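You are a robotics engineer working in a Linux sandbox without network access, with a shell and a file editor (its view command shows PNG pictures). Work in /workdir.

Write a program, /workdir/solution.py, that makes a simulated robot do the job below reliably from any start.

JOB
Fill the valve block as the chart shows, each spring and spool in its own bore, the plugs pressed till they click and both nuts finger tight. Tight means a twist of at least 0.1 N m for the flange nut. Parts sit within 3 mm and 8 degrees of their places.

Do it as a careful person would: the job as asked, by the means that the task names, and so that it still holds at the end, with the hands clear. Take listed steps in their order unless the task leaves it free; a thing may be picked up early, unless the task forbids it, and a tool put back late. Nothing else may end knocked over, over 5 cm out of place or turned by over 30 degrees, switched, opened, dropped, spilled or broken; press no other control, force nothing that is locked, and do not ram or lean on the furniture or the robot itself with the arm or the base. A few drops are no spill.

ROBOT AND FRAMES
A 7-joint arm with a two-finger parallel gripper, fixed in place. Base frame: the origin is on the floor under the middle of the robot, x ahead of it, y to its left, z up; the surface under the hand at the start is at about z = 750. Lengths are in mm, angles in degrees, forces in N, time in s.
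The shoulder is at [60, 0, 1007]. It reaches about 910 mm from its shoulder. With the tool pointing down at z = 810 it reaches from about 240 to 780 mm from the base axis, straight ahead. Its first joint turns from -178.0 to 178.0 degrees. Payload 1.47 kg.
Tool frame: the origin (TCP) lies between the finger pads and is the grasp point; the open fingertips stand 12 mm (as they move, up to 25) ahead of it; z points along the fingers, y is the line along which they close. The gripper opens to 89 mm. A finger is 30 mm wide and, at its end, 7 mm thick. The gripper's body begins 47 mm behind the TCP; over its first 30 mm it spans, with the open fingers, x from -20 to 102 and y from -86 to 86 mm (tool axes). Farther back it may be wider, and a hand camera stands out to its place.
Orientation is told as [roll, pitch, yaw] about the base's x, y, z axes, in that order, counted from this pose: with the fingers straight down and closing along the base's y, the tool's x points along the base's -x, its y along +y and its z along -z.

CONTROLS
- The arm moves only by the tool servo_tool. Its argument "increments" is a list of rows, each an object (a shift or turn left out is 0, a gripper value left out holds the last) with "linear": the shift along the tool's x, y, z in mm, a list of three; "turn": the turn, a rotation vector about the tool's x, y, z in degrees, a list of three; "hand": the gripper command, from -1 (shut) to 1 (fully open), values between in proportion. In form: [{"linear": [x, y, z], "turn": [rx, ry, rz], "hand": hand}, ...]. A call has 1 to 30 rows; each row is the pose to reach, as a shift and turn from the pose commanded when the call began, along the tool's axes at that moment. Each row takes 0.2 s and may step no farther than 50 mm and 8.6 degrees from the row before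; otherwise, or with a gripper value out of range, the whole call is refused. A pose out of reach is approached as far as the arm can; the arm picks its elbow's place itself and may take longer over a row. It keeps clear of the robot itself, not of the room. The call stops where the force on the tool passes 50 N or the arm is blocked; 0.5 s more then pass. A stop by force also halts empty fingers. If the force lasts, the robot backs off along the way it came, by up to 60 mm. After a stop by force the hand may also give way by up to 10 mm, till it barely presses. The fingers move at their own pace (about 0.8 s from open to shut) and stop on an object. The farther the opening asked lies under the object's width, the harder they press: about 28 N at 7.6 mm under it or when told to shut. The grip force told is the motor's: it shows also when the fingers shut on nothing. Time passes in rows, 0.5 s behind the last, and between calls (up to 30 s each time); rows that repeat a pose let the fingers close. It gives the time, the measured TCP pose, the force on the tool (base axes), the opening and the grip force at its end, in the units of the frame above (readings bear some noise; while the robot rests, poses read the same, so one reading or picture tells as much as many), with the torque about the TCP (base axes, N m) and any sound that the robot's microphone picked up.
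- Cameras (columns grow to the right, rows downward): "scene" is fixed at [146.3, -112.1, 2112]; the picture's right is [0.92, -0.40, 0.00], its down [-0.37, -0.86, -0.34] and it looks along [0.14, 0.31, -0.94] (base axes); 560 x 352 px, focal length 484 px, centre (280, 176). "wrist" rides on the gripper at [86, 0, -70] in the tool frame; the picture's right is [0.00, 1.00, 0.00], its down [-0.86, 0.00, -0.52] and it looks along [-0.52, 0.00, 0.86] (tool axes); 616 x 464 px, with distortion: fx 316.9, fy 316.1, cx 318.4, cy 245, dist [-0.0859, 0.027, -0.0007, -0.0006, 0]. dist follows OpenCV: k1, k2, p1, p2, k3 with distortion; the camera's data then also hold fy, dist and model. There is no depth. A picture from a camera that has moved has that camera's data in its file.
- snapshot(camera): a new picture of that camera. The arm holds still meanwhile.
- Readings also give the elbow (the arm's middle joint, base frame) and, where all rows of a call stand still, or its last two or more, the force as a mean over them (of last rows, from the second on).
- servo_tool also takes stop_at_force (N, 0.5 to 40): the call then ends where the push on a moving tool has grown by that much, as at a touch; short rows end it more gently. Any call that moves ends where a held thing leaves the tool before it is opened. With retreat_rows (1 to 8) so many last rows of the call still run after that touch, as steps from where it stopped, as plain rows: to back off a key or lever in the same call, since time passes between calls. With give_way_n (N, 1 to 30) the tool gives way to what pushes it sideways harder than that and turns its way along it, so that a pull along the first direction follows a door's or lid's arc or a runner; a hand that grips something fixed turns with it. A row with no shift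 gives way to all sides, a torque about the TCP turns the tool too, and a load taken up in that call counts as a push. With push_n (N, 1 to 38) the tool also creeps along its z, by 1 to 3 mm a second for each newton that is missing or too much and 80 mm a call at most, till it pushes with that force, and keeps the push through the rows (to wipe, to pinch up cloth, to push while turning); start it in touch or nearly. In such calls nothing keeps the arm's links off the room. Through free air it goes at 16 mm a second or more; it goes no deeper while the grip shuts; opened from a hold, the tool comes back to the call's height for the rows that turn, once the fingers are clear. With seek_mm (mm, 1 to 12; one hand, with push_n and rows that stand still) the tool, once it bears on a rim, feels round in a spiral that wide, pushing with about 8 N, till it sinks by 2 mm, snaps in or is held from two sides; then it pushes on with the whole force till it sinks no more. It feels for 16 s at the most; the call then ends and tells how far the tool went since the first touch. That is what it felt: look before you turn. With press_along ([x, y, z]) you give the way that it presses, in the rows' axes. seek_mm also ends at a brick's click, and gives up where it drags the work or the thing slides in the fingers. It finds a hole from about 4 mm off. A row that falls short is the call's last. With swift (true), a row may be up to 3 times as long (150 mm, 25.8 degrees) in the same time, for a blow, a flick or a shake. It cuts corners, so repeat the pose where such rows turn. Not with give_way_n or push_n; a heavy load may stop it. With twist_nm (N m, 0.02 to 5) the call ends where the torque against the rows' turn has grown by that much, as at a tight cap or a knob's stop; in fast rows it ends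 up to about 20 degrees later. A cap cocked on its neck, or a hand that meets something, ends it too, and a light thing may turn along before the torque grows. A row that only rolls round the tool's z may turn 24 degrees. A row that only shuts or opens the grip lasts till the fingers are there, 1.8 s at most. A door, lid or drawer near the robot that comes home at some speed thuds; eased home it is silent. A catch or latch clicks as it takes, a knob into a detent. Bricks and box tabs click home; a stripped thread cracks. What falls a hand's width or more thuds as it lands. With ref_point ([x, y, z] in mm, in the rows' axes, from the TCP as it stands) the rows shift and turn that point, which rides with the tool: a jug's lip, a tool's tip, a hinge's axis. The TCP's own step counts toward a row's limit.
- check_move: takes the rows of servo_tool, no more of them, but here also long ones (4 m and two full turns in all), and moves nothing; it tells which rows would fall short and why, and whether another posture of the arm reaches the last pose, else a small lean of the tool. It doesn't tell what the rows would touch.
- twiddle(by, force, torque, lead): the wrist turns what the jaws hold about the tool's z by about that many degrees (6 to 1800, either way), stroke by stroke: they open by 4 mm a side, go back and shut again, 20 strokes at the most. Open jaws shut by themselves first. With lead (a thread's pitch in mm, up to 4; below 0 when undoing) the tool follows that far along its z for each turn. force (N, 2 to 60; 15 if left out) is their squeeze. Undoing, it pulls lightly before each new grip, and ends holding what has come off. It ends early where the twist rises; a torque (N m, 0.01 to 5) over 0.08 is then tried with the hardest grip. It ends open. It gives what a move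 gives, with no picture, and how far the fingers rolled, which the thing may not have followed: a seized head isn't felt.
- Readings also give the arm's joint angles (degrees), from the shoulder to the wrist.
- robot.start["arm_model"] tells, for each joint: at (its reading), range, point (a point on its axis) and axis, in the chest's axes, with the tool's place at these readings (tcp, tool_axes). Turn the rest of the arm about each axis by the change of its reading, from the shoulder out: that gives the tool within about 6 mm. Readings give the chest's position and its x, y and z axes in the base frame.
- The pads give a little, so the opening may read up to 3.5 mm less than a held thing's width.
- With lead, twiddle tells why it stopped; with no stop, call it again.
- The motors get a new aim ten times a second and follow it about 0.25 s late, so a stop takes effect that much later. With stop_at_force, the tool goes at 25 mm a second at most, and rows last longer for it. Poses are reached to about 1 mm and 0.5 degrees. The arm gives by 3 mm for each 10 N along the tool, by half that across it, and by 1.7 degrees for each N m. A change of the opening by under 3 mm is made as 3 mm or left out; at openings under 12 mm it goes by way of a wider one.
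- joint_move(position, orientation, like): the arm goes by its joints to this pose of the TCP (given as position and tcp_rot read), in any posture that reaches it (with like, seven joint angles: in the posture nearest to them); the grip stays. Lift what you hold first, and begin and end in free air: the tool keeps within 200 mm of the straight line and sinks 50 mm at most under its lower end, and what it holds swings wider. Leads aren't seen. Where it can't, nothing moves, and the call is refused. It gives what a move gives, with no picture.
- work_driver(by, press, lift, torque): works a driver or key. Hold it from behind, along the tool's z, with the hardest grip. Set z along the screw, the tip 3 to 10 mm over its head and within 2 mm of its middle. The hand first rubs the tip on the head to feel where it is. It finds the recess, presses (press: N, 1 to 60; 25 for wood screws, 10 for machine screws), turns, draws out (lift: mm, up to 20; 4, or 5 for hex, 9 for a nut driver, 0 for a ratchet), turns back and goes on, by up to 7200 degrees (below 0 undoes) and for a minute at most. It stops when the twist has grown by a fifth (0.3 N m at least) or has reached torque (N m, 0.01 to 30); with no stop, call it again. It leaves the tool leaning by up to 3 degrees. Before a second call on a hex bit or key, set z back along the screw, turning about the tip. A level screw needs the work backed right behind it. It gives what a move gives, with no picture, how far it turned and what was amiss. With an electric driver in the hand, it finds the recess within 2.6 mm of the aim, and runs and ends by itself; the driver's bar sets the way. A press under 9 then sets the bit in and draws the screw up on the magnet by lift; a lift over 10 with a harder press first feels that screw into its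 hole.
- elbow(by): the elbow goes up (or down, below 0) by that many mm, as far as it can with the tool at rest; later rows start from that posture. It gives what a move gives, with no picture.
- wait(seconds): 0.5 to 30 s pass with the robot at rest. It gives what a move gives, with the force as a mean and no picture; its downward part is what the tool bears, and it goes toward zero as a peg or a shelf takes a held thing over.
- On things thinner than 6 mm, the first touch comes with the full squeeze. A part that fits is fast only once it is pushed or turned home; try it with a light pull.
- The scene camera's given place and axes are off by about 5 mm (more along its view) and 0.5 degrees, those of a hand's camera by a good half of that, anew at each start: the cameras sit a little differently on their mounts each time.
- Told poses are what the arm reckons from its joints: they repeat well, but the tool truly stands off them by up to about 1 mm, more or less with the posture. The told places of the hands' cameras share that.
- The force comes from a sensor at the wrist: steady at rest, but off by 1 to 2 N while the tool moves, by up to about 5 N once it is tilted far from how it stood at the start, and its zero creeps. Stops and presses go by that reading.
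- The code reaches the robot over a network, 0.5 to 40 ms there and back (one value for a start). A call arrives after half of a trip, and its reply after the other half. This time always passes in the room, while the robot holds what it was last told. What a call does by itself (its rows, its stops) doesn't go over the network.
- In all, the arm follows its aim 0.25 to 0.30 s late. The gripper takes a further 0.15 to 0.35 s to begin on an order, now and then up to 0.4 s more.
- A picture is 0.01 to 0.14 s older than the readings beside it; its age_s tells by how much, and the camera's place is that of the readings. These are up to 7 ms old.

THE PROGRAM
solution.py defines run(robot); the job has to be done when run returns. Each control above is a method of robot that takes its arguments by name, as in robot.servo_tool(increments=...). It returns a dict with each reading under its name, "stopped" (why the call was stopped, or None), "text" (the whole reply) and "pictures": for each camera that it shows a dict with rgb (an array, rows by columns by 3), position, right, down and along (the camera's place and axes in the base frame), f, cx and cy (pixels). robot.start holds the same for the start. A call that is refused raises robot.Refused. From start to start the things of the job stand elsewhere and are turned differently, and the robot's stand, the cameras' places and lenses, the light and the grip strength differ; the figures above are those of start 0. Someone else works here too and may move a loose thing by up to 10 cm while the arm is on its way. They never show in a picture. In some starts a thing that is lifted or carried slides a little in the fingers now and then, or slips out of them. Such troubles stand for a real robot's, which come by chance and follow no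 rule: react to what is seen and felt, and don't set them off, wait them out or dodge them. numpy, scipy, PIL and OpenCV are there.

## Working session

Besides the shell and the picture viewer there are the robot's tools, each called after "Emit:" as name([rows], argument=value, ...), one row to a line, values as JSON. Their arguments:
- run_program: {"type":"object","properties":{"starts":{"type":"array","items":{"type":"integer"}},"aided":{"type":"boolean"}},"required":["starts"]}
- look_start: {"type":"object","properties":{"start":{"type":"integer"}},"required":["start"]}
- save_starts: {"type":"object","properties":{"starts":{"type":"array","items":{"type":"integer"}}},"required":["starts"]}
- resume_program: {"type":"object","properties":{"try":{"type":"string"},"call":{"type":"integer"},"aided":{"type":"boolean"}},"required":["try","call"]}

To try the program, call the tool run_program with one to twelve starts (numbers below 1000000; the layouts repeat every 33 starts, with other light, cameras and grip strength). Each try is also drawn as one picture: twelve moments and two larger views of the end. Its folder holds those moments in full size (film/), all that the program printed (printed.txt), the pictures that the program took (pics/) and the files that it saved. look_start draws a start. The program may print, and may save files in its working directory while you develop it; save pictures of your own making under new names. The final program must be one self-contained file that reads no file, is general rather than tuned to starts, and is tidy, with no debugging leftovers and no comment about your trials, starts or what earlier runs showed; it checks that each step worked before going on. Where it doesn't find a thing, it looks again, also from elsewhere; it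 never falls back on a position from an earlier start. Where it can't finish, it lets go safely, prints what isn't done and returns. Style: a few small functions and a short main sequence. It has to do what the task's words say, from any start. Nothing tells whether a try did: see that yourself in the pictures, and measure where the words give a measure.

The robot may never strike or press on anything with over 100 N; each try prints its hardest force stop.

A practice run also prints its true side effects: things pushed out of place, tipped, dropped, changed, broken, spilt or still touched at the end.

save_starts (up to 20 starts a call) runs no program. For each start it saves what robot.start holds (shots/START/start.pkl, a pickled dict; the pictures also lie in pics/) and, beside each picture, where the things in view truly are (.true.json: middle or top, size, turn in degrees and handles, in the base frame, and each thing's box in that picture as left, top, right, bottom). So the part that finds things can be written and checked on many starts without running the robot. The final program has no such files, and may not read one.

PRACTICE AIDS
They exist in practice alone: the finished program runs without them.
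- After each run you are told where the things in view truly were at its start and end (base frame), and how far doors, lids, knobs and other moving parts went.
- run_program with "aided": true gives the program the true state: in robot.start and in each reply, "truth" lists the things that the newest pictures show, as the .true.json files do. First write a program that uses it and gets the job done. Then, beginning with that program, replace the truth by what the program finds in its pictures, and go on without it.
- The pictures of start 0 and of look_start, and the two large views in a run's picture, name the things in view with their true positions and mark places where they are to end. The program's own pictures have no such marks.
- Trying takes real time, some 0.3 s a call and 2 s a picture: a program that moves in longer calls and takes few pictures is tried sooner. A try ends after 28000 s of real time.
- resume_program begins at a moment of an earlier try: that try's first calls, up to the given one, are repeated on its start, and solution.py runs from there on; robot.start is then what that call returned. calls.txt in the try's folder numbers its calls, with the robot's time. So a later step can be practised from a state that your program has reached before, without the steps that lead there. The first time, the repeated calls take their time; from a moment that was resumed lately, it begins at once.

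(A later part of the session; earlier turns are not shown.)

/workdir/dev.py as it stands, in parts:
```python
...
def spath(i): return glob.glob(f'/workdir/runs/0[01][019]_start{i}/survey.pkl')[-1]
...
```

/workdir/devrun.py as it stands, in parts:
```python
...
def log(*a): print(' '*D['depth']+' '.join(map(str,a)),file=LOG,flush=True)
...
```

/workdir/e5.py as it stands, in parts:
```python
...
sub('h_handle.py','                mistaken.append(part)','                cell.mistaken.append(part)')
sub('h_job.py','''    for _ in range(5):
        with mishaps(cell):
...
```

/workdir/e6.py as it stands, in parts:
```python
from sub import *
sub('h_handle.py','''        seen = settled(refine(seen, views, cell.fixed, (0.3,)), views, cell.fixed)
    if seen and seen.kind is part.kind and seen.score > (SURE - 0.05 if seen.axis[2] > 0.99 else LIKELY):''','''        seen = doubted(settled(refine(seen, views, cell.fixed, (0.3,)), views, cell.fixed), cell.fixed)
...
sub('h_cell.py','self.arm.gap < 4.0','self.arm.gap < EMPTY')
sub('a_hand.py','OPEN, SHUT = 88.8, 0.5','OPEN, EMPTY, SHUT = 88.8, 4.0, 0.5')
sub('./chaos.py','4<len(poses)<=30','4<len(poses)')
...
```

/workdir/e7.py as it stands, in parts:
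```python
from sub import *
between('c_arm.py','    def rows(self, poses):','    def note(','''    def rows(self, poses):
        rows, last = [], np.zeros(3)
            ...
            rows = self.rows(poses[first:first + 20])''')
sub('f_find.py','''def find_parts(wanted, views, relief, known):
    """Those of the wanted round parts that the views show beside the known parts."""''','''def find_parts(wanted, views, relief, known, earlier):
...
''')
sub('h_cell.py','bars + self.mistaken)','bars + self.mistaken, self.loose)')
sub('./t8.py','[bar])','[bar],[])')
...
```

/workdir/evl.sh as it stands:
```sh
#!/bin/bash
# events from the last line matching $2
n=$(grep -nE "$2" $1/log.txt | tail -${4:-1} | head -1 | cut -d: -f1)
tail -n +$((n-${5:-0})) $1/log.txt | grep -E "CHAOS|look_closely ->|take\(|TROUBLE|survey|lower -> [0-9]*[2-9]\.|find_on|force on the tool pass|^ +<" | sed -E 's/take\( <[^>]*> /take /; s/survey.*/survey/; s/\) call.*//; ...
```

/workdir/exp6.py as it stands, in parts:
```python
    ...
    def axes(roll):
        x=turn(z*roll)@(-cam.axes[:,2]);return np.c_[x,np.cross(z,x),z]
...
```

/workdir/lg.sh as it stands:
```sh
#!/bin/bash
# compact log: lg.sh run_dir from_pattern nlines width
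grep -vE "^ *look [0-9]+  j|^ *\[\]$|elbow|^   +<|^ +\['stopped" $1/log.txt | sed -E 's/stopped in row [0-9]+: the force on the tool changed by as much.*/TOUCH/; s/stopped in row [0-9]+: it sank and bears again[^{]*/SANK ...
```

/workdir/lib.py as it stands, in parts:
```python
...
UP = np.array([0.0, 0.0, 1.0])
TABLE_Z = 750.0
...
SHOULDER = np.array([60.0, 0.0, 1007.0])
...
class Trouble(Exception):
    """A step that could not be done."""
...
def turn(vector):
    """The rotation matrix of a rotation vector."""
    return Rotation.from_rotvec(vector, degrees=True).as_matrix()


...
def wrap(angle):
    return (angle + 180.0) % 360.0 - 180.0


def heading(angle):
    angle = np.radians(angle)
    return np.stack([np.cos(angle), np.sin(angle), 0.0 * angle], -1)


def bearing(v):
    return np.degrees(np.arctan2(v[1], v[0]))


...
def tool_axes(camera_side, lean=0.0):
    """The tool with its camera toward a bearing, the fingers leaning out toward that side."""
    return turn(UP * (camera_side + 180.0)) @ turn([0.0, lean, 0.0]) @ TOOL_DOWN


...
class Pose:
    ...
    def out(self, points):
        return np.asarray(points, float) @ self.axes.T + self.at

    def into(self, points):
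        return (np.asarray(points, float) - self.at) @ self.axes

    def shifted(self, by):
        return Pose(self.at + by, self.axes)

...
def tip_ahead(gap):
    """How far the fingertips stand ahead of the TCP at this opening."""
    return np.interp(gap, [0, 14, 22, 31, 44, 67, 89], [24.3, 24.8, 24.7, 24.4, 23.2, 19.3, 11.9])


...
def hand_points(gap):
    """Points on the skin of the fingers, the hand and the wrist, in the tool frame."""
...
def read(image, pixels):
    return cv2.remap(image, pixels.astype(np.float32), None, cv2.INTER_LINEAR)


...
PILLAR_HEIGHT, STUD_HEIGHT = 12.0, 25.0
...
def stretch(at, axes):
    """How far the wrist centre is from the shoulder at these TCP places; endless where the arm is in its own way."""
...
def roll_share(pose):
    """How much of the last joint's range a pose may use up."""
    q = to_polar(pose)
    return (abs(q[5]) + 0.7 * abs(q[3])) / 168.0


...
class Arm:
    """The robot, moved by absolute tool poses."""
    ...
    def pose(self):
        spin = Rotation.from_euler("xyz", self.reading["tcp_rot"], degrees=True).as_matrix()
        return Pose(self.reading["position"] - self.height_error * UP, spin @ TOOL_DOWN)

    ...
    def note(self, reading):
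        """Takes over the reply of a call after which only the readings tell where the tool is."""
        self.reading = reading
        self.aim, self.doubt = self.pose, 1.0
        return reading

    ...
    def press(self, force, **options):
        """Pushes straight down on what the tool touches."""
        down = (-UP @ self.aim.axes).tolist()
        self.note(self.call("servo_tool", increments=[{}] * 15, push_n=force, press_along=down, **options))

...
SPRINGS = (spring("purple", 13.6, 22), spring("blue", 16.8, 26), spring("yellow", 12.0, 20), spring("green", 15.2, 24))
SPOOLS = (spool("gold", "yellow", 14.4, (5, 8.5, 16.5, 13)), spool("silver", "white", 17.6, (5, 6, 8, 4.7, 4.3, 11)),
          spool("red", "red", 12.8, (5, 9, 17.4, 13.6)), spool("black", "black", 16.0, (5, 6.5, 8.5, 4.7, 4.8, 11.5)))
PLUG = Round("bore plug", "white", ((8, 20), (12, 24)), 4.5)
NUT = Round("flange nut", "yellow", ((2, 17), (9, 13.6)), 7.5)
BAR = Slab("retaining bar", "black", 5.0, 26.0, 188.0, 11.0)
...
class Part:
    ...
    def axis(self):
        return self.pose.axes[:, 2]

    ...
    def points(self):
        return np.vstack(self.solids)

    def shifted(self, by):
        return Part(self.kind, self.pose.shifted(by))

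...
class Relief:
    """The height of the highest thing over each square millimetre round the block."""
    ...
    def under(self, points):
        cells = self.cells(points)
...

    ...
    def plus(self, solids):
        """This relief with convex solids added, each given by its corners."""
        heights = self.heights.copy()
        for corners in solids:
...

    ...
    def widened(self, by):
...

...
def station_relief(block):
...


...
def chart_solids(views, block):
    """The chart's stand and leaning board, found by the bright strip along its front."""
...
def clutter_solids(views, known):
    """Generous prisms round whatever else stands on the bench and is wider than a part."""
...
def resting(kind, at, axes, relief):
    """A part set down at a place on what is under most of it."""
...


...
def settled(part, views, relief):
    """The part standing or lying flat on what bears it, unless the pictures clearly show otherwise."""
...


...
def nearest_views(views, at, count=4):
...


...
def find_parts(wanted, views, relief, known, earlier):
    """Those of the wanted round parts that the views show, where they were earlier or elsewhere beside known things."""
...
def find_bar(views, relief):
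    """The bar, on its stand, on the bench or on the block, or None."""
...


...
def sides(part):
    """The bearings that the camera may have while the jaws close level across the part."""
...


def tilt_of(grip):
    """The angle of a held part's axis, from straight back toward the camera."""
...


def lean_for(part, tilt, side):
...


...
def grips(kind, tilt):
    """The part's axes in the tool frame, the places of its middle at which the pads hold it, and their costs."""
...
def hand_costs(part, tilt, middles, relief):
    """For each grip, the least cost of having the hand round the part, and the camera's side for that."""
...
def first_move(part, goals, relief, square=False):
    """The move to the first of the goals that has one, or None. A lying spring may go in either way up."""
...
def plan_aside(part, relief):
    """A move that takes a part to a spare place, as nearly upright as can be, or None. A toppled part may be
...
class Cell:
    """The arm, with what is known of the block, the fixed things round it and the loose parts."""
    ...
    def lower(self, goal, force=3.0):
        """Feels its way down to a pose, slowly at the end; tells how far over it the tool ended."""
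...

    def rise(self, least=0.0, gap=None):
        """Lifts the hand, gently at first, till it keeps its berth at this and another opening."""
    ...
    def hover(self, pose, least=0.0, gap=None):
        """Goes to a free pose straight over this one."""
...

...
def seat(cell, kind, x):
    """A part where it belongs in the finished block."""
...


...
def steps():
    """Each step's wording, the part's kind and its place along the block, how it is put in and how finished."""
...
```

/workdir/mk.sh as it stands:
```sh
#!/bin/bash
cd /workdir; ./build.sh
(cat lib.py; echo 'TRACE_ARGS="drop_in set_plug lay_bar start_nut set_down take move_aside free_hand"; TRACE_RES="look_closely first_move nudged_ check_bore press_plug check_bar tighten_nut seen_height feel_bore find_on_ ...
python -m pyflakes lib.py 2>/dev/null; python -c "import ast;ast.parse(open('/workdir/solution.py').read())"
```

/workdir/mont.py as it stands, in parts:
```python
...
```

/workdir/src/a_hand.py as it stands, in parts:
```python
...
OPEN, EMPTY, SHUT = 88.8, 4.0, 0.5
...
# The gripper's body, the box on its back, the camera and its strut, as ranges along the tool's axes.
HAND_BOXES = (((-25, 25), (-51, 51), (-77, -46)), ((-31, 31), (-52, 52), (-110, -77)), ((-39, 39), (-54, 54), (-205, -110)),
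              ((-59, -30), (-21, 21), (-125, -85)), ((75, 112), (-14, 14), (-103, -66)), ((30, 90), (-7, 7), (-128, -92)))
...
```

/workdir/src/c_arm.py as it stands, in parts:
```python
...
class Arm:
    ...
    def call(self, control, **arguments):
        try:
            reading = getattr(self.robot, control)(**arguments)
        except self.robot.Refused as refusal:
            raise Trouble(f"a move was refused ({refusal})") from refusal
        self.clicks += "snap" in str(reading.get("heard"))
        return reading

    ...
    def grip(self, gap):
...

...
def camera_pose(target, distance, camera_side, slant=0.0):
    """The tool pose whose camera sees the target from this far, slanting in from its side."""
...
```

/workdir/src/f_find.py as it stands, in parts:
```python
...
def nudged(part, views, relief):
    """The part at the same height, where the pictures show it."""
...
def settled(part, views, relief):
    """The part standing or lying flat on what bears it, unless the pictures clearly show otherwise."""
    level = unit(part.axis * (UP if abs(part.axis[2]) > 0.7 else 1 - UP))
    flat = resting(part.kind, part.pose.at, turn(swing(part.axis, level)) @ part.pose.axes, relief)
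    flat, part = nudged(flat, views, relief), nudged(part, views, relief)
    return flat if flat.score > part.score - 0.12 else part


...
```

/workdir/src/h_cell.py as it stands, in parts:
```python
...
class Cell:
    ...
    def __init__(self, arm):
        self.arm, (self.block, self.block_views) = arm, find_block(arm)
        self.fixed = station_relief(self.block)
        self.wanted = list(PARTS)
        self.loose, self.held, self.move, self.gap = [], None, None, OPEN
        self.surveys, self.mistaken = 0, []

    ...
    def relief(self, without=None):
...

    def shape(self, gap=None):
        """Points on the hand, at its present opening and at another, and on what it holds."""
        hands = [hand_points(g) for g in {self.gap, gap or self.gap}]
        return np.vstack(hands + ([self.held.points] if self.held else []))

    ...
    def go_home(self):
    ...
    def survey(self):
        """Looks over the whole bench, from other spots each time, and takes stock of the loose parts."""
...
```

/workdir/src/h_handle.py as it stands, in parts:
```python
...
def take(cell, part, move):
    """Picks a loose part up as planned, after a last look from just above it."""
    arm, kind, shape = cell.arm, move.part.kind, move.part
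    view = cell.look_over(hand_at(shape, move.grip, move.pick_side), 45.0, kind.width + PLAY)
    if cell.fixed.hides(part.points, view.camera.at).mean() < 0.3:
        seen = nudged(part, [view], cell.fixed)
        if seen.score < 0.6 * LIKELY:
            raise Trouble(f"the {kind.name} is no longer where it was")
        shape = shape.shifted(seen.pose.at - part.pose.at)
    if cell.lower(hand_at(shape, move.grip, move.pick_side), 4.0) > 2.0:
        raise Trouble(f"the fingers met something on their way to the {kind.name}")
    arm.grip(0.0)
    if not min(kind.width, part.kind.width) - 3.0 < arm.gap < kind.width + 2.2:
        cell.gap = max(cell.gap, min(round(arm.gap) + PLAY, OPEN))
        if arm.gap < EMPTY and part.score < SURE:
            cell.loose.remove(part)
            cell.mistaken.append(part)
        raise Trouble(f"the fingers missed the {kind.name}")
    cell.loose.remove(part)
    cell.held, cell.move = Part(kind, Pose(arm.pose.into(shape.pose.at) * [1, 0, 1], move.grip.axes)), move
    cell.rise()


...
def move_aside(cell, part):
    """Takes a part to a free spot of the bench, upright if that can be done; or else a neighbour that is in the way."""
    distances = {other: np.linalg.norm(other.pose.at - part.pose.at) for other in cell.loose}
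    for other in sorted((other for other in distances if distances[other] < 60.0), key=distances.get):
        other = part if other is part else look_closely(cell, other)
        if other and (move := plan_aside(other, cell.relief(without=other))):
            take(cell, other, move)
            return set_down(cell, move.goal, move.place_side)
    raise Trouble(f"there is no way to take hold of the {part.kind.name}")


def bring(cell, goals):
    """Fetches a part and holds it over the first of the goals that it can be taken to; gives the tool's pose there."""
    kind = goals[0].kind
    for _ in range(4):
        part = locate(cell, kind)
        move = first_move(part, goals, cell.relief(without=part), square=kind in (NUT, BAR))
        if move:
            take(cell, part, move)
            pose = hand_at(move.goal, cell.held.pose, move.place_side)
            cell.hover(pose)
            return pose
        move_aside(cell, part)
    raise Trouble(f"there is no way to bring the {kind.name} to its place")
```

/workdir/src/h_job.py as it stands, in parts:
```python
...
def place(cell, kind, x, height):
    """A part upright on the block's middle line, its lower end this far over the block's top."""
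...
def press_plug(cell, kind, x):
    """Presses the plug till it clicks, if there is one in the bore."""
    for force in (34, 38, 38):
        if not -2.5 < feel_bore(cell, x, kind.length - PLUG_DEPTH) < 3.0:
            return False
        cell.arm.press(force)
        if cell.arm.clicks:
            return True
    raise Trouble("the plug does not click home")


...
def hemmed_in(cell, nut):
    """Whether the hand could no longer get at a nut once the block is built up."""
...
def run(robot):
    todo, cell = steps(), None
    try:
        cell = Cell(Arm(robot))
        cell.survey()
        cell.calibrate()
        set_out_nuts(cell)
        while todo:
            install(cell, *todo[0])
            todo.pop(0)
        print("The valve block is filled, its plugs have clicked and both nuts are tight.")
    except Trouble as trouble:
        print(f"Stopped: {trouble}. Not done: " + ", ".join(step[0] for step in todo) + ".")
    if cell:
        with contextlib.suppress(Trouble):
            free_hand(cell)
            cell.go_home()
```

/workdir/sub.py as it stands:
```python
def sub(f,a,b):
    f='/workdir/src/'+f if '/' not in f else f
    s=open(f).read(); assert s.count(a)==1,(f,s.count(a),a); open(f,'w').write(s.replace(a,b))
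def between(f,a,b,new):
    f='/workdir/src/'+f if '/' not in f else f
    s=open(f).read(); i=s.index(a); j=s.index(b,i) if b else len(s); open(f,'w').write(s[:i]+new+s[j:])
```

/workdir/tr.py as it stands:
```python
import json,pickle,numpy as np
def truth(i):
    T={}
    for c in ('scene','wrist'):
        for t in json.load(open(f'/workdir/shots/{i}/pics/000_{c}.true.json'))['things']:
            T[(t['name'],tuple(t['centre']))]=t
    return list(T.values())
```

```bash
cd /workdir; cat > chk.py <<'EOF'
import sys,glob,re,ast
for d in sorted(glob.glob(f'runs/{sys.argv[1]}_start*')):
    L=open(d+'/log.txt').read().split('\n');ib=None;o=[]
    for l in L:
        if 'in block:' in l: ib=ast.literal_eval(l.split('in block:')[1].strip())
        if l.startswith('check_bore -> True'): o.append('/'.join(f"{n[:3]}{z:.0f}t{t}" for n,_,z,t in ib[-1:]) or '?')
    s='\n'.join(L)
    print(d[9:],' '.join(o),'snap',s.count("'snap'"),'tq',s.count('torque asked'),'chk',s.count('check_move'),'jm',s.count('joint_move'),'elb',s.count('elbow'),'seek',s.count('seek_mm'),'other sounds',set(re.findall(r"'heard': '([^']*)'",s))-{'snap'},L[-2][-12:-8])
EOF
python chk.py 022; grep -h "check_move" runs/022*/log.txt | cut -c1-150 | sort | uniq -c; ./lg.sh runs/022_start53 "start_nut" 50 200 | sed -E 's/take\( <[^>]*> /take /' | grep -B6 -A12 -m1 "met something"; ./evl.sh runs/022_start63 "TROUBLE the ret" 8 2 3
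```

```text
start41 pur764t0 gol781t0 blu764t0 sil785t0 yel764t0 red779t0 gre764t0 bla783t0 snap 4 tq 2 chk 0 jm 0 elb 5 seek 3 other sounds set() 2653
start43 pur764t0 gol781t0 blu764t0 sil785t0 yel764t0 red779t0 gre764t0 bla783t0 snap 5 tq 2 chk 0 jm 0 elb 14 seek 3 other sounds {'pop'} 7642
start44 pur764t0 gol781t0 blu764t0 sil785t0 yel764t0 red779t0 gre764t0 bla783t0 snap 4 tq 2 chk 0 jm 0 elb 20 seek 1 other sounds set() 5772
start46 pur764t0 gol781t0 blu764t0 sil785t0 yel764t0 red779t0 gre764t0 bla783t0 snap 4 tq 2 chk 0 jm 0 elb 19 seek 9 other sounds set() 2123
start48 pur764t0 gol781t0 blu764t0 sil785t0 yel764t0 red779t0 gre764t0 bla783t0 snap 4 tq 2 chk 0 jm 0 elb 11 seek 2 other sounds set() 0864
start51 pur764t0 gol781t0 blu764t0 sil785t0 yel764t0 red779t0 gre764t0 bla783t0 snap 4 tq 2 chk 0 jm 0 elb 27 seek 5 other sounds set() 3998
start52 pur764t0 gol781t0 blu764t0 sil785t0 yel764t0 red779t0 gre764t0 bla783t0 snap 4 tq 2 chk 0 jm 0 elb 13 seek 9 other sounds set() 6658
start53 pur764t0 gol781t0 blu764t0 sil785t0 yel764t0 red779t0 gre764t0 bla783t0 snap 4 tq 2 chk 0 jm 0 elb 11 seek 5 other sounds set() 0024
start54 pur764t0 gol781t0 blu764t0 sil785t0 yel764t0 red779t0 gre764t0 bla783t0 snap 4 tq 2 chk 0 jm 0 elb 7 seek 8 other sounds set() 0687
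start55 pur764t180 gol781t0 blu764t0 sil785t0 yel764t0 red779t0 gre764t0 bla783t0 snap 4 tq 2 chk 0 jm 0 elb 13 seek 3 other sounds set() 1021
start62 pur764t0 gol781t0 blu764t0 sil785t0 yel764t0 red779t0 gre764t0 bla783t0 snap 4 tq 2 chk 0 jm 0 elb 8 seek 3 other sounds set() 9296
start63 pur764t0 gol781t0 blu764t0 sil785t0 yel764t0 red779t0 gre764t0 bla783t0 snap 4 tq 2 chk 0 jm 0 elb 14 seek 4 other sounds set() 1561
start_nut( flange nut 80.00) call 574 t1075
 lc -> <flange nut [-36.2 -50.4 -78.5] ax1.00 s0.86 err[0.3 0.7 0. ]t0>
 <move c2.3 lean 0/0 side 90/105 grip 0,-2 goal [80. 0. 30.5]>
 take <move c2.3 lean 0/0 side 90/105 grip 0,-2 goal [80. 0. 30.5]>) call 583 t1087
 . {'f': 4.0} [-36.4 -50.4 -47. ] [-0.5, 0.5, 0.2] [-0.06, -0.02, 0.01] gap 23.7 TOUCH
 lower -> 8.93
 TROUBLE the fingers met something on their way to the flange nut
 TROUBLE the fingers met something on their way to the flange nut
free_hand() call 590 t1098
 in block: []
 seen_height -> inf
tighten_nut -> False
start_nut( flange nut 80.00) call 601 t1114
 lc -> None
 survey [-2.54 -1.92 -2.18 0.07 -0.15 0.15 2.2 ] [609.79 160.66 834. ]
 lc -> <flange nut [ -84.6 -130.9 -78.5] ax1.00 s0.81 err[0.6 0.9 0. ]t0>
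 <move c0.4 lean 0/0 side 120/105 grip 0,-2 goal [80. 0. 30.5]>
 take <move c0.4 lean 0/0 side 120/105 grip 0,-2 goal [80. 0. 30.5]>) call 654 t1174
 lower -> 0.43
TROUBLE the retaining bar slipped out of the fingers
survey
<flange [ 382.6 -114.2  -77.9] ax1.00 s0.82 err[ 0.  -0.1  0.6]t0>
<flange [ 201.9 -209.3  -79.1] ax1.00 s0.76 err[-0.3  0.5 -0.6]t0>
survey
<retaining [194.8 -30.6 -77.3] ax1.00 s0.94 err[-0.5  0.7  0.7]t178>
<flange [ 382.6 -114.2  -78.5] ax1.00 s0.82 err[ 0.  -0.1  0. ]t0>
<flange [ 201.3 -209.3  -78.5] ax1.00 s0.77 err[-0.2  1.1  0. ]t0>
```

View /workdir/runs/022_start54/film.png

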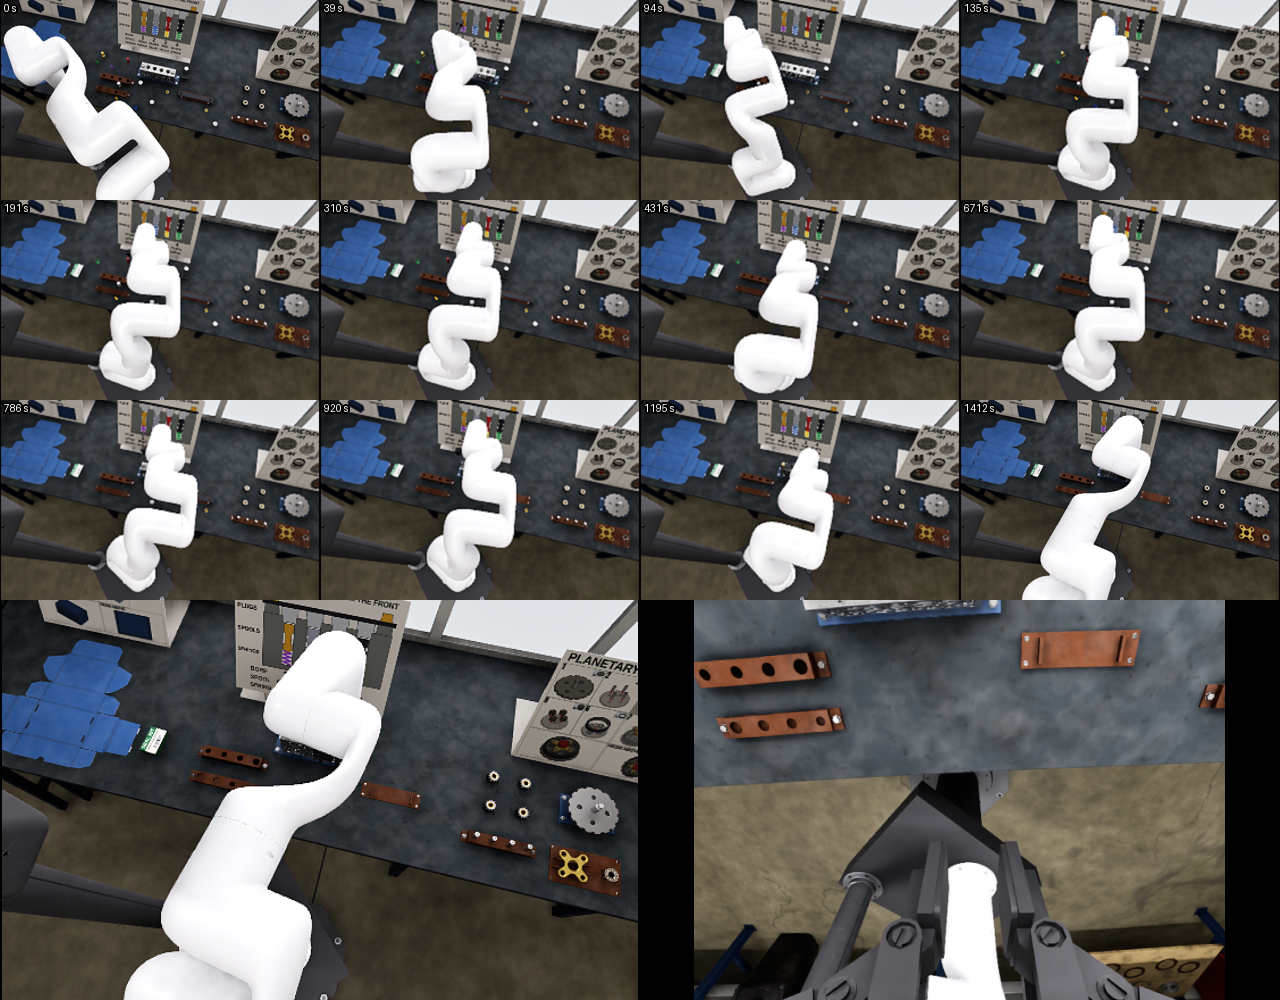

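```bash
cd /workdir && ./lg.sh runs/022_start43 "set_plug" 200 230 | sed -E 's/take\( <[^>]*> /take /' | grep -B7 -A22 -m1 "'pop'"; grep -n "measure" runs/022_start53/log.txt; grep -n -B12 -A3 "met something" runs/022_start53/log.txt | grep look; python -c "
import pickle;print(pickle.load(open('runs/022_start53/map.pkl','rb'))[0])"; sed -n '580,592p' runs/022_start53/calls.txt | cut -c1-150
```

```text
 lower -> 1.31
 . {'f': 3.0} [53.8 -0.3 37.8] [-0.5, -0.1, 0.3] [0.02, -0.05, 0.02] gap 0.0 TOUCH
 lower -> 5.40
 feel_bore -> 1.40
 . {'push_n': 34} [53.9 0.1 36.6] [-17.9, -8.7, 34.5] [-0.32, 0.5, -0.03] gap 0.0 {'heard': 'snap'} 
press_plug -> True
lay_bar( retaining bar 0.00) call 545 t884
 . {} [49.6 0.8 36.6] [-4.1, 2.1, 2.8] [0.06, 0.08, 0.01] gap 35.2 {'heard': 'pop'} 
 lc -> <retaining bar [225. -74.8 -69.5] ax1.00 s0.93 err[-0.2 -0.2 0. ]t0>
 <move c0.4 lean 0/0 side -0/0 grip 0,-10 goal [ 0. 0. 23.5]>
 take <move c0.4 lean 0/0 side -0/0 grip 0,-10 goal [ 0. 0. 23.5]>) call 558 t902
 lower -> 0.25
 lower -> -0.30
 lower -> 2.00
 in block: [('retaining', [0.1, 0.3], 846.0, 1)]
 seen_height -> 1.20
check_bar -> True
start_nut( flange nut -80.00) call 583 t940
 lc -> <flange nut [391.9 -44.5 -78.5] ax1.00 s0.83 err[-0.8 0.1 0. ]t0>
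 None
 move_aside( <flange nut [391.9 -44.5 -78.5] ax1.00 s0.83 err[-0.8 0.1 0. ]t0>) call 592 t949
 <move c3.0 lean 22/22 side 45/69 grip -10,-1 goal [ 29.9 -150.1 -78.5]>
 take <move c3.0 lean 22/22 side 45/69 grip -10,-1 goal [ 29.9 -150.1 -78.5]>) call 592 t949
 lower -> -0.38
 set_down( <flange nut [ 29.9 -150.1 -78.5] ax1.00 s0.00 err[-24.4 74.6 0. ]t0> 24.18) call 600 t962
 lower -> 1.00
 lc -> <flange nut [ 100.4 -185.9 -78.5] ax1.00 s0.70 err[ 0.1 -0.6 0. ]t0>
 <move c0.4 lean 0/0 side 60/90 grip 0,-2 goal [-80. -0. 30.5]>
 take <move c0.4 lean 0/0 side 60/90 grip 0,-2 goal [-80. -0. 30.5]>) call 615 t988
 lower -> -0.17
37:measure [-0.03  0.02  0.  ] -0.07 -0.21785714285715585 [-2.54 -1.92 -2.18  0.07 -0.15  0.15  2.2 ]
99: . servo_tool {'push_n': 5, 'seek_mm': 2.5} [-16.7  -1.4  25.4] [-0.6, -0.8, 1.9] [-0.07, 0.1, 0.0] gap 17.2 stopped in row 15: it sank and bears again, or is held from two sides; the commanded pose is now the measured  {'the tool went since the first touch': [-1.5, -0.7, 0.3]} 
183: . servo_tool {'push_n': 10, 'seek_mm': 3} [-49.6  -0.6  27.7] [-0.7, 0.4, 1.5] [-0.06, 0.09, 0.0] gap 23.7 stopped in row 15: it sank and bears again, or is held from two sides; the commanded pose is now the measured  {'the tool went since the first touch': [-1.2, -0.6, 0.1]} 
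200: . servo_tool {'push_n': 10, 'seek_mm': 3} [-17.6  -0.   28. ] [-0.3, 0.1, 1.4] [-0.02, 0.03, 0.01] gap 23.7 stopped in row 11: it sank and bears again, or is held from two sides; the commanded pose is now the measured  {'the tool went since the first touch': [-0.5, -0.4, -5.0]} 
218: . servo_tool {'push_n': 10, 'seek_mm': 3} [19.4 -0.8 28.1] [0.3, 0.3, 1.3] [-0.05, 0.13, 0.02] gap 23.9 stopped in row 15: it sank and bears again, or is held from two sides; the commanded pose is now the measured  {'the tool went since the first touch': [-1.0, -0.9, 0.3]} 
280-  look 73  j [ -5 -28  37  89]
281-  look 74  j [ 23  -9  54 -80]
282- look_closely -> <flange nut [-36.2 -50.4 -78.5] ax1.00 s0.86 err[0.3 0.7 0. ]t0>
285-  look 75  j [ 18 -10  46  29]
291-  look 76  j [ 14  -5  63 123]
292-  look 77  j [ 31 -12  64   8]
{'at': array([609.78539007, 160.66300464, 834.        ]), 'axes': array([[ 0.0031653 ,  0.99999499,  0.        ],
       [-0.99999499,  0.0031653 ,  0.        ],
       [ 0.        ,  0.        ,  1.        ]])}
580 1084.5 s servo_tool
581 1085.8 s servo_tool
582 1086.8 s wait
583 1086.8 s snapshot
584 1087.5 s check_move
585 1092.0 s servo_tool
586 1093.4 s servo_tool
587 1094.4 s wait
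588 1094.4 s snapshot
589 1096.8 s servo_tool
590 1098.2 s servo_tool
591 1099.6 s servo_tool
592 1101.3 s servo_tool
```

```bash
cd /workdir && grep -n "'snap'" runs/022_start43/log.txt | tail -1 | cut -c1-330; (cat lib.py; cat <<'EOF'

def run(robot):
    arm=Arm(robot);arm.height_error=-0.218;arm.note(arm.reading)
    c=Cell.__new__(Cell);c.arm=arm
    c.block=Pose(np.array([609.785,160.663,834.]),np.array([[0.0031653,0.99999499,0],[-0.99999499,0.0031653,0],[0,0,1.]]))
    c.fixed=station_relief(c.block);c.fixed=c.fixed.plus([s for _,k,x,_,_ in steps()[:-1] for s in seat(c,k,x).solids]);c.loose=[];c.held=None;c.gap=22.6
    for side,x,ys in ((90,36,(-50.4,-52.5,-54.5,-56.5)),(90,-36.2,(-50.4,)),(0,-45,(-72,-74,-76,-78))):
        for y in ys:
            p=Pose(c.block.out([x,y,-56.0 if x==-36.2 else -54.0]),tool_axes(bearing(c.block.axes[:,0])+side))
            c.hover(p,45.0);h=c.lower(p,4.0)
            print(side,x,y,'over',round(h,1),c.block.into(arm.pose.at).round(1),arm.reading['wrist_force'],arm.reading['wrist_torque'])
            if h>2:
                arm.press(6);print('   press',c.block.into(arm.pose.at).round(1),arm.reading['wrist_force'],arm.reading['wrist_torque'])
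            c.rise(30)
EOF
) > solution.py
```

```text
315: . twiddle {'by': 720, 'lead': np.float64(1.25), 'torque': 0.2} [-80.2   0.7  45.5] [-0.2, 0.6, 0.2] [-0.13, -0.03, 0.01] gap 21.2 the twist at the wrist rose to the torque asked for {'heard': 'snap', 'fingers rolled': 370.0, 'strokes': 5} 
```

Emit:
resume_program(try="022_start53", call=588, aided=true)

```text
start 53: the program ran to its end; ended at 1175 s after 49 calls; force stops 0; side effects: none; picture: runs/023_start53/film.png
truly, at the start (base frame, mm): purple spring middle [630.0, 0.0, 761.0], turned 142.0 degrees; gold spool middle [415.0, 261.0, 771.0], turned -96.0 degrees; blue spring middle [415.0, 226.0, 763.0], turned 19.0 degrees; silver spool middle [689.0, 105.0, 769.0], turned -30.0 degrees; yellow spring middle [423.0, 397.0, 760.0], turned 34.0 degrees; red spool middle [471.0, 250.0, 772.0], turned 49.0 degrees; green spring middle [379.0, 284.0, 762.0], turned 69.0 degrees; black spool middle [492.0, 206.0, 770.0], turned -89.0 degrees; retaining bar middle [535.0, -65.0, 764.0], turned -90.0 degrees; bore plug middle [686.0, 267.0, 760.0], turned -86.0 degrees; bore plug middle [412.0, 164.0, 760.0], turned 175.0 degrees; bore plug middle [425.0, 36.0, 760.0], turned -171.0 degrees; bore plug middle [708.0, -153.0, 760.0], turned -97.0 degrees; flange nut middle [607.0, -41.0, 755.0], turned -41.0 degrees; flange nut middle [559.0, 196.0, 755.0], turned -4.0 degrees; pinion pin middle [470.0, -294.0, 772.0], turned -90.0 degrees
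truly, at the end (base frame, mm): retaining bar middle [610.0, 161.0, 849.0], turned 90.0 degrees; bore plug middle [610.0, 142.0, 836.0], turned -179.0 degrees; bore plug middle [610.0, 214.0, 836.0], turned -81.0 degrees; bore plug middle [610.0, 178.0, 836.0], turned -7.0 degrees; flange nut middle [478.0, 244.0, 755.0], turned -4.0 degrees; valve chart middle [830.0, 173.0, 908.0], turned -89.0 degrees; seal kit middle [530.0, 610.0, 759.0], turned -4.0 degrees
90 36 -50.4 over 7.5 [ 36.4 -50.  -46.5] [0.1, 0.3, 0.5] [-0.02, 0.04, 0.02]
   press [ 36.2 -48.9 -46.7] [-0.6, -0.3, 5.5] [-0.04, -0.1, -0.01]
90 36 -52.5 over -0.1 [ 36.3 -52.4 -54.1] [0.2, 0.3, 1.0] [-0.03, 0.07, 0.01]
90 36 -54.5 over 0.7 [ 36.5 -54.7 -53.3] [0.6, 0.0, 0.5] [0.02, 0.11, 0.01]
90 36 -56.5 over 0.0 [ 35.5 -56.3 -54. ] [0.3, 0.5, 0.2] [-0.06, 0.06, 0.01]
90 -36.2 -50.4 over 9.3 [-36.6 -50.1 -46.7] [0.6, 0.6, 0.7] [-0.07, 0.09, 0.02]
   press [-36.6 -49.6 -46.9] [-1.4, 0.6, 5.7] [-0.11, -0.16, -0.03]
0 -45 -72 over 32.2 [-45.4 -71.8 -21.8] [-1.5, -0.3, 1.7] [0.0, -0.11, -0.03]
   press [-45.7 -71.  -22.7] [-3.4, -0.4, 6.5] [0.0, -0.48, -0.02]
0 -45 -74 over 30.9 [-45.3 -73.4 -23.1] [-0.9, 0.5, 1.6] [-0.08, -0.09, 0.01]
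   press [-45.6 -73.  -24.1] [-2.1, -1.2, 6.5] [0.02, -0.42, -0.08]
0 -45 -76 over 17.4 [-45.  -75.7 -36.6] [-0.5, 0.5, 1.2] [-0.08, -0.02, 0.0]
   press [-45.1 -75.2 -37.1] [-2.7, -0.1, 5.6] [-0.05, -0.36, -0.03]
0 -45 -78 over 16.0 [-44.9 -77.6 -38. ] [-0.1, 0.5, 0.2] [-0.08, 0.0, 0.0]
   press [-45.6 -77.2 -38.4] [-2.0, -1.0, 6.1] [-0.01, -0.41, -0.06]
```

```bash
cd /workdir && cat > e8.py <<'EOF'
from sub import *
sub('a_hand.py','HAND_BOXES = (((-25, 25), (-51, 51), (-77, -46)), ((-31, 31), (-52, 52), (-110, -77)),','HAND_BOXES = (((-25, 30), (-51, 51), (-77, -46)), ((-31, 34), (-52, 52), (-110, -77)),')
sub('c_arm.py','''        self.clicks += "snap" in str(reading.get("heard"))
''','''        self.clicks += ("snap" in str(reading.get("heard"))) - ("pop" in str(reading.get("heard")))
''')
sub('h_job.py','''        cell.arm.press(force)
        if cell.arm.clicks:''','''        cell.arm.press(force)
        cell.rise(30.0)
        if cell.arm.clicks > 0:''')
sub('h_cell.py','self.surveys, self.mistaken = 0, []','self.surveys, self.mistaken, self.caution = 0, [], 0')
sub('h_cell.py','''    def shape(self, gap=None):''','''    def around(self, part):
        """The relief in which to plan a grip on a part, wider after the hand has touched something."""
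        return self.relief(without=part).widened(self.caution)

    def shape(self, gap=None):''')
sub('h_handle.py','''        raise Trouble(f"the fingers met something on their way to the {kind.name}")
    arm.grip(0.0)''','''        cell.caution += 3
        raise Trouble(f"the hand met something on its way down to the {kind.name}")
    cell.caution = 0
    arm.grip(0.0)''')
sub('h_handle.py','plan_aside(other, cell.relief(without=other))','plan_aside(other, cell.around(other))')
sub('h_handle.py','''    raise Trouble(f"there is no way to take hold''','''    cell.caution = 0
    raise Trouble(f"there is no way to take hold''')
sub('h_handle.py','first_move(part, goals, cell.relief(without=part),','first_move(part, goals, cell.around(part),')
sub('h_job.py','''            cell.go_home()
''','''            cell.hover(camera_pose(cell.block.at, 340.0, cell.back), gap=OPEN)
''')
EOF
python e8.py && ./mk.sh && cat > t31.py <<'EOF'
from dev import *
import time,sys
from multiprocessing import Pool
cv2.setNumThreads(1)
W=[*SPRINGS,*SPOOLS,*[PLUG]*4,NUT,NUT]
def job(i):
    vs,b,T=survey(spath(i));vs=vs[4:]+vs[:1]
    R=station_relief(b);R=R.plus(chart_solids(vs,b))
    R=R.plus(clutter_solids(vs,R));bar=find_bar(vs,R);F=[bar]+find_parts(W,vs,R,[bar],[])
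    c=Cell.__new__(Cell);c.block=b;c.fixed=R;c.caution=0
    c.loose=[p if p.kind is BAR else settled(p,nearest_views(vs,p.pose.at),R) for p in F];o=[]
    def aside(p):
        m=plan_aside(p,c.around(p));o.append(f"aside {p.kind.name}{b.into(p.pose.at)[:2].round()}"+(f" c{m.cost:.1f}" if m else " NONE"))
        if m: c.loose.remove(p);c.loose.insert(0,m.goal);return m.goal
    for n in [p for p in c.loose if p.kind is NUT]:
        if hemmed_in(c,n): aside(n)
    for w,kind,x,put,_ in steps():
        hs=(12.0-kind.length,-24.0) if kind in SPOOLS else (9.0-kind.length,-8.,-4.,*range(0,11,2)) if kind in SPRINGS else None
        goals=[place(c,kind,x,h) for h in hs] if hs else [seat(c,kind,x)] if kind is PLUG else [place(c,kind,x,STUD_HEIGHT-4*(kind is BAR))]
        p=next(p for p in c.loose if p.kind is kind)
        for _ in range(3):
            m=first_move(p,goals,c.around(p),kind in(NUT,BAR))
            if m or not (q:=aside(p)): break
            p=q
        if not m: o.append('FAIL '+w)
        c.loose.remove(p);c.fixed=c.fixed.plus(seat(c,kind,x).solids)
    return f"{i} "+'; '.join(o)
if __name__=='__main__':
    for r in Pool(2).map(job,[int(a) for a in sys.argv[1:]] or range(33),1): print(r)
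EOF
export OMP_NUM_THREADS=1 OPENBLAS_NUM_THREADS=1; time python t31.py
```

```text
Still running in the background as job /tmp/bash_jobs.1000/4480271c4cec (pid 8377).
```

```bash
cat /tmp/bash_jobs.1000/4480271c4cec/stdout /tmp/bash_jobs.1000/4480271c4cec/stderr
```

```text
0 
1 
2 aside flange nut[   5. -154.] NONE; aside flange nut[209. 130.] c1.3; aside flange nut[   5. -154.] NONE; FAIL nut 2
3 aside black spool[-48. -51.] c5.2
4 
5 aside flange nut[308.  20.] c3.3
6 aside flange nut[-49. -43.] c1.4
7 
8 aside flange nut[ -22. -151.] NONE; aside flange nut[ -22. -151.] NONE; FAIL nut 2
9 aside flange nut[-13.  73.] c1.3
10 aside flange nut[ 100. -186.] NONE; aside flange nut[392. -44.] NONE; aside flange nut[ 100. -186.] NONE; FAIL nut 1; aside flange nut[392. -44.] NONE; FAIL nut 2
11 
12 aside black spool[-245. -113.] c1.1; aside black spool[ 360. -140.] c5.5; aside flange nut[ 43. -45.] c1.4
13 
14 aside black spool[-211. -146.] c5.3
15 
16 aside flange nut[146. -24.] NONE; aside flange nut[  -8. -196.] NONE; aside silver spool[-149.    4.] c5.4; aside flange nut[146. -24.] NONE; FAIL nut 1; aside flange nut[  -8. -196.] NONE; FAIL nut 2
17 
18 aside flange nut[167. -20.] NONE; aside flange nut[167. -20.] NONE; FAIL nut 1
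19 aside flange nut[75. 91.] c2.0
20 
21 aside flange nut[ 295. -130.] NONE; aside flange nut[ 72. -78.] NONE; aside black spool[145.  21.] c5.5; aside flange nut[ 295. -130.] NONE; FAIL nut 1; aside flange nut[ 72. -78.] NONE; FAIL nut 2
22 
23 aside black spool[-341.  -64.] NONE; FAIL black spool in bore 4
24 
25 
26 aside flange nut[37. 55.] c3.4
27 aside gold spool[18. 55.] c3.9; aside gold spool[ 360. -170.] c5.7
28 aside flange nut[ 242. -167.] NONE; aside flange nut[80. 71.] c1.3; aside flange nut[ 242. -167.] NONE; FAIL nut 2
29 
30 
31 
32 

real	19m25.241s
user	38m8.612s
sys	0m0.866s
```

```bash
cd /workdir && cat > t32.py <<'EOF'
from t31 import *
for i in (8,23):
    vs,b,T=survey(spath(i));vs=vs[4:]+vs[:1]
    R=station_relief(b);R=R.plus(chart_solids(vs,b))
    R=R.plus(clutter_solids(vs,R));bar=find_bar(vs,R);F=[bar]+find_parts(W,vs,R,[bar],[])
    for p in F:
        if p.kind in (NUT,SPOOLS[3]):
            q=settled(p,nearest_views(vs,p.pose.at),R);print(i,p.kind.name,b.into(p.pose.at),p.axis,b.into(q.pose.at),q.axis,np.linalg.norm((q.pose.at-SHOULDER)[:2]))
print(grips(NUT,0.0)[1][:,2].min(),grips(NUT,0.0)[1][:,2].max(),tip_ahead(13.6))
EOF
python t32.py; grep -h "first_move -> None" -B1 runs/022*/log.txt | grep look_c | cut -c1-110
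```

```text
8 black spool [-188.001 -202.849  -61.048] [0. 0. 1.] [-187.895 -202.743  -60.448] [0. 0. 1.] 375.01503646170096
8 flange nut [  25.413 -149.415  -77.248] [0. 0. 1.] [  25.307 -149.097  -75.448] [0. 0. 1.] 435.4207338593085
8 flange nut [ -22.001 -150.849  -78.448] [0. 0. 1.] [ -22.001 -150.636  -78.448] [0. 0. 1.] 422.96790140108544
23 black spool [-341.     -63.806  -75.494] [-0.031  1.     0.   ] [-340.55   -63.956  -73.694] [-0.031  1.     0.   ] 853.3052063192697
23 flange nut [ 356.599 -129.202  -79.194] [0. 0. 1.] [ 355.399 -128.751  -76.194] [0. 0. 1.] 421.2960591549413
23 flange nut [ 63.4   -75.2   -79.194] [0. 0. 1.] [ 63.25  -74.3   -76.194] [0. 0. 1.] 561.1000968833408
22.785714285714285 23.785714285714285 24.785714285714285
 look_closely -> <flange nut [391.9 -44.5 -78.5] ax1.00 s0.83 err[-0.8  0.1  0. ]t0>
 look_closely -> <black spool [145.4  21.9 -76. ] ax-0.00 s0.77 err[-0.7  0.   0.5]t90>
```

```bash
cd /workdir && cat > e9.py <<'EOF'
from sub import *
sub('f_find.py','''    flat, part = nudged(flat, views, relief), nudged(part, views, relief)
''','''    part = part.shifted(UP * max(TABLE_Z - part.points[:, 2].min(), 0.0))
    flat, part = nudged(flat, views, relief), nudged(part, views, relief)
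''')
EOF
python e9.py && ./mk.sh && export OMP_NUM_THREADS=1 OPENBLAS_NUM_THREADS=1; time timeout 550 python t31.py 2 8 10 16 18 21 23 28; ./lg.sh runs/018_start23 "drop_in. black" 14 200 | sed -E 's/take\( <[^>]*> /take /'
```

```text
2 aside flange nut[209. 130.] c1.3
8 
10 aside flange nut[390. -45.] c3.0
16 aside silver spool[-149.    4.] c5.4
18 
21 aside black spool[145.  21.] c5.5
23 aside black spool[-341.  -64.] NONE; FAIL black spool in bore 4
28 aside flange nut[80. 71.] c1.3
drop_in( black spool 54.00) call 339 t518
 lc -> <black spool [-341.5 -63.5 -76. ] ax-0.00 s0.54 err[0.7 1.5 0. ]t90>
 None
 move_aside( <black spool [-341.5 -63.5 -76. ] ax-0.00 s0.54 err[0.7 1.5 0. ]t90>) call 348 t530
 <move c8.2 lean 45/45 side -180/39 grip -2,6 goal [ 49.9 -160. -76. ]>
 take <move c8.2 lean 45/45 side -180/39 grip -2,6 goal [ 49.9 -160. -76. ]>) call 348 t530
 lower -> 0.44
 set_down( <black spool [ 49.9 -160. -76. ] ax0.00 s0.00 err[ -96.3 -389.7 0. ]t90> -51.39) call 357 t551
 . {'f': 3.0} [ 33.9 -172.6 -53.4] [-0.4, 0.0, 0.9] [0.03, 0.07, 0.06] gap 15.6 TOUCH
 lower -> 0.84
 lc -> <black spool [ 48.3 -160.4 -76. ] ax0.00 s0.49 err[0.3 0.8 0. ]t90>
 None
 move_aside( <black spool [ 48.3 -160.4 -76. ] ax0.00 s0.49 err[0.3 0.8 0. ]t90>) call 374 t578
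 <move c5.5 lean 52/-38 side -140/150 grip -2,7 goal [ 49.9 -160. -63.5]>
 take <move c5.5 lean 52/-38 side -140/150 grip -2,7 goal [ 49.9 -160. -63.5]>) call 374 t578
real	4m44.449s
user	9m13.614s
sys	0m0.539s
```

```bash
cd /workdir && cat > t33.py <<'EOF'
from dev import *
import time
bl,H=pickle.load(open('runs/018_start23/map.pkl','rb'));b=Pose(**bl);R=Relief(b,H.astype(np.float32))
k=SPOOLS[3];at=b.out([-341.5,-63.5,-76]);print(at,bearing(b.axes[:,0]),bearing(at-SHOULDER))
for yaw in (86,92,98):
  p=resting(k,at,b.axes@turn(UP*yaw)@turn([0,90,0]),R)
  for side in sides(p):
    for lean in (37.5,45,52.5):
        tilt=wrap(lean+np.degrees(np.arctan2(p.axis@heading(side),p.axis[2])))
        for s2,l2 in ((side,lean),(side+180,-lean)):
            axes=tool_axes(s2,l2);tilt=wrap(l2+np.degrees(np.arctan2(p.axis@heading(s2),p.axis[2])))
            ax,mid,co=grips(k,round(tilt/7.5)*7.5);a=p.pose.at-mid@axes.T
            sp=np.maximum(stretch(a,axes),stretch(a+10*UP,axes))
            if sp.min()<700 and yaw==92: print(yaw,round(wrap(s2-bearing(at-SHOULDER))),l2,sp.min().round(),round(roll_share(Pose(at,axes)),2),hand_costs(p,round(tilt/7.5)*7.5,mid,R)[0].min())
  t0=time.time();m=plan_aside(p,R);print(yaw,m and (m.cost,lean_for(m.part,tilt_of(m.grip),m.pick_side),m.goal.axis),time.time()-t0)
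EOF
python t33.py; grep -A3 "black spool" runs/018_start23/calls.txt | head -3;  python - <<'EOF'
import tr
print([ (t['name'],t['centre'],t.get('turn'),t['tilt']) for t in tr.truth(23) if 'black' in t['name']])
EOF
```

```text
[547.025 702.563 758.   ] -90.11912967804082 55.269817976219706
86 (np.float64(6.257927611841916), np.float64(52.5), array([0., 0., 1.])) 4.3915345668792725
92 -53 37.5 689.0 0.44 inf
92 127 -37.5 689.0 0.88 inf
92 -53 45 681.0 0.47 inf
92 127 -45 681.0 0.9 inf
92 -53 52.5 676.0 0.49 inf
92 127 -52.5 676.0 0.93 inf
92 (np.float64(7.264789401534095), np.float64(52.5), array([0., 0., 1.])) 4.32930850982666
98 None 6.584947347640991
[('black spool', [546.0, 701.0, 758.0], None, 90)]
```

```bash
cd /workdir && sed -i 's/(86,92,98)/(176,179,182,185,188)/; s/yaw==92/yaw==182/' t33.py && python t33.py
```

```text
[547.025 702.563 758.   ] -90.11912967804082 55.269817976219706
176 (np.float64(7.555301409928173), np.float64(45.0), array([ 0.543, -0.84 ,  0.   ])) 2.9895148277282715
179 (np.float64(7.7237067790969185), np.float64(52.5), array([ 0.543, -0.84 ,  0.   ])) 3.0328516960144043
182 37 37.5 651.0 0.31 inf
182 -143 -37.5 651.0 0.95 inf
182 37 45 638.0 0.33 inf
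182 -143 -45 638.0 0.97 inf
182 37 52.5 630.0 0.35 inf
182 -143 -52.5 630.0 0.98 inf
182 None 7.274611234664917
185 None 7.62185263633728
188 None 7.232848644256592
```

```bash
cd /workdir && cat > t34.py <<'EOF'
from dev import *
bl,H=pickle.load(open('runs/018_start23/map.pkl','rb'));b=Pose(**bl);R=Relief(b,H.astype(np.float32))
k=SPOOLS[3];at=b.out([-341.5,-63.5,-76])
for yaw in (179,182):
  p=resting(k,at,b.axes@turn(UP*yaw)@turn([0,90,0]),R);side=bearing(p.axis)
  for lean in (37.5,45,52.5):
    axes=tool_axes(side,lean);tilt=lean+90
    ax,mid,co=grips(k,tilt);a=p.pose.at-mid@axes.T;sp=np.maximum(stretch(a,axes),stretch(a+10*UP,axes));hp=hand_points(25.0)
    o=[]
    for ai,s,m in zip(a,sp,mid):
        pts=ai+hp@axes.T;h=pts[:,2]-R.widened(1).under(pts);o.append((round(h.min(),1),round(s),m,hp[h.argmin()].round(),b.into(pts[h.argmin()]).round()))
    for lim in (645,655): 
        q=[x for x in o if x[1]<lim];print(yaw,lean,lim,max(q,key=lambda x:x[0]) if q else None)
EOF
python t34.py
```

```text
179 37.5 645 None
179 37.5 655 (np.float64(0.5), 654, array([ 4.   ,  0.   , 29.775]), array([-15.,  -8.,  25.]), array([-323.,  -72.,  -83.]))
179 45 645 (np.float64(3.2), 642, array([-2.   ,  0.   , 30.775]), array([-15.,  -8.,  25.]), array([-328.,  -72.,  -81.]))
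179 45 655 (np.float64(3.2), 642, array([-2.   ,  0.   , 30.775]), array([-15.,  -8.,  25.]), array([-328.,  -72.,  -81.]))
179 52.5 645 (np.float64(3.0), 632, array([-4.   ,  0.   , 30.775]), array([-15.,  -8.,  25.]), array([-330.,  -72.,  -81.]))
179 52.5 655 (np.float64(4.2), 650, array([-20.   ,   0.   ,  11.775]), array([-15.,  -8.,  25.]), array([-355.,  -71.,  -80.]))
182 37.5 645 None
182 37.5 655 (np.float64(-13.5), 654, array([14.   ,  0.   , 29.775]), array([-15.,  -8.,  25.]), array([-315.,  -71.,  -90.]))
182 45 645 (np.float64(-5.5), 644, array([ 6.   ,  0.   , 29.775]), array([-15.,  -8.,  17.]), array([-317.,  -71.,  -82.]))
182 45 655 (np.float64(3.2), 647, array([-2.   ,  0.   , 30.775]), array([-15.,  -8.,  25.]), array([-328.,  -71.,  -81.]))
182 52.5 645 (np.float64(0.6), 640, array([-4.   ,  0.   , 26.775]), array([-15.,  -8.,  25.]), array([-333.,  -71.,  -83.]))
182 52.5 655 (np.float64(3.2), 654, array([-18.   ,   0.   ,  12.775]), array([-15.,  -8.,  25.]), array([-352.,  -72.,  -81.]))
```

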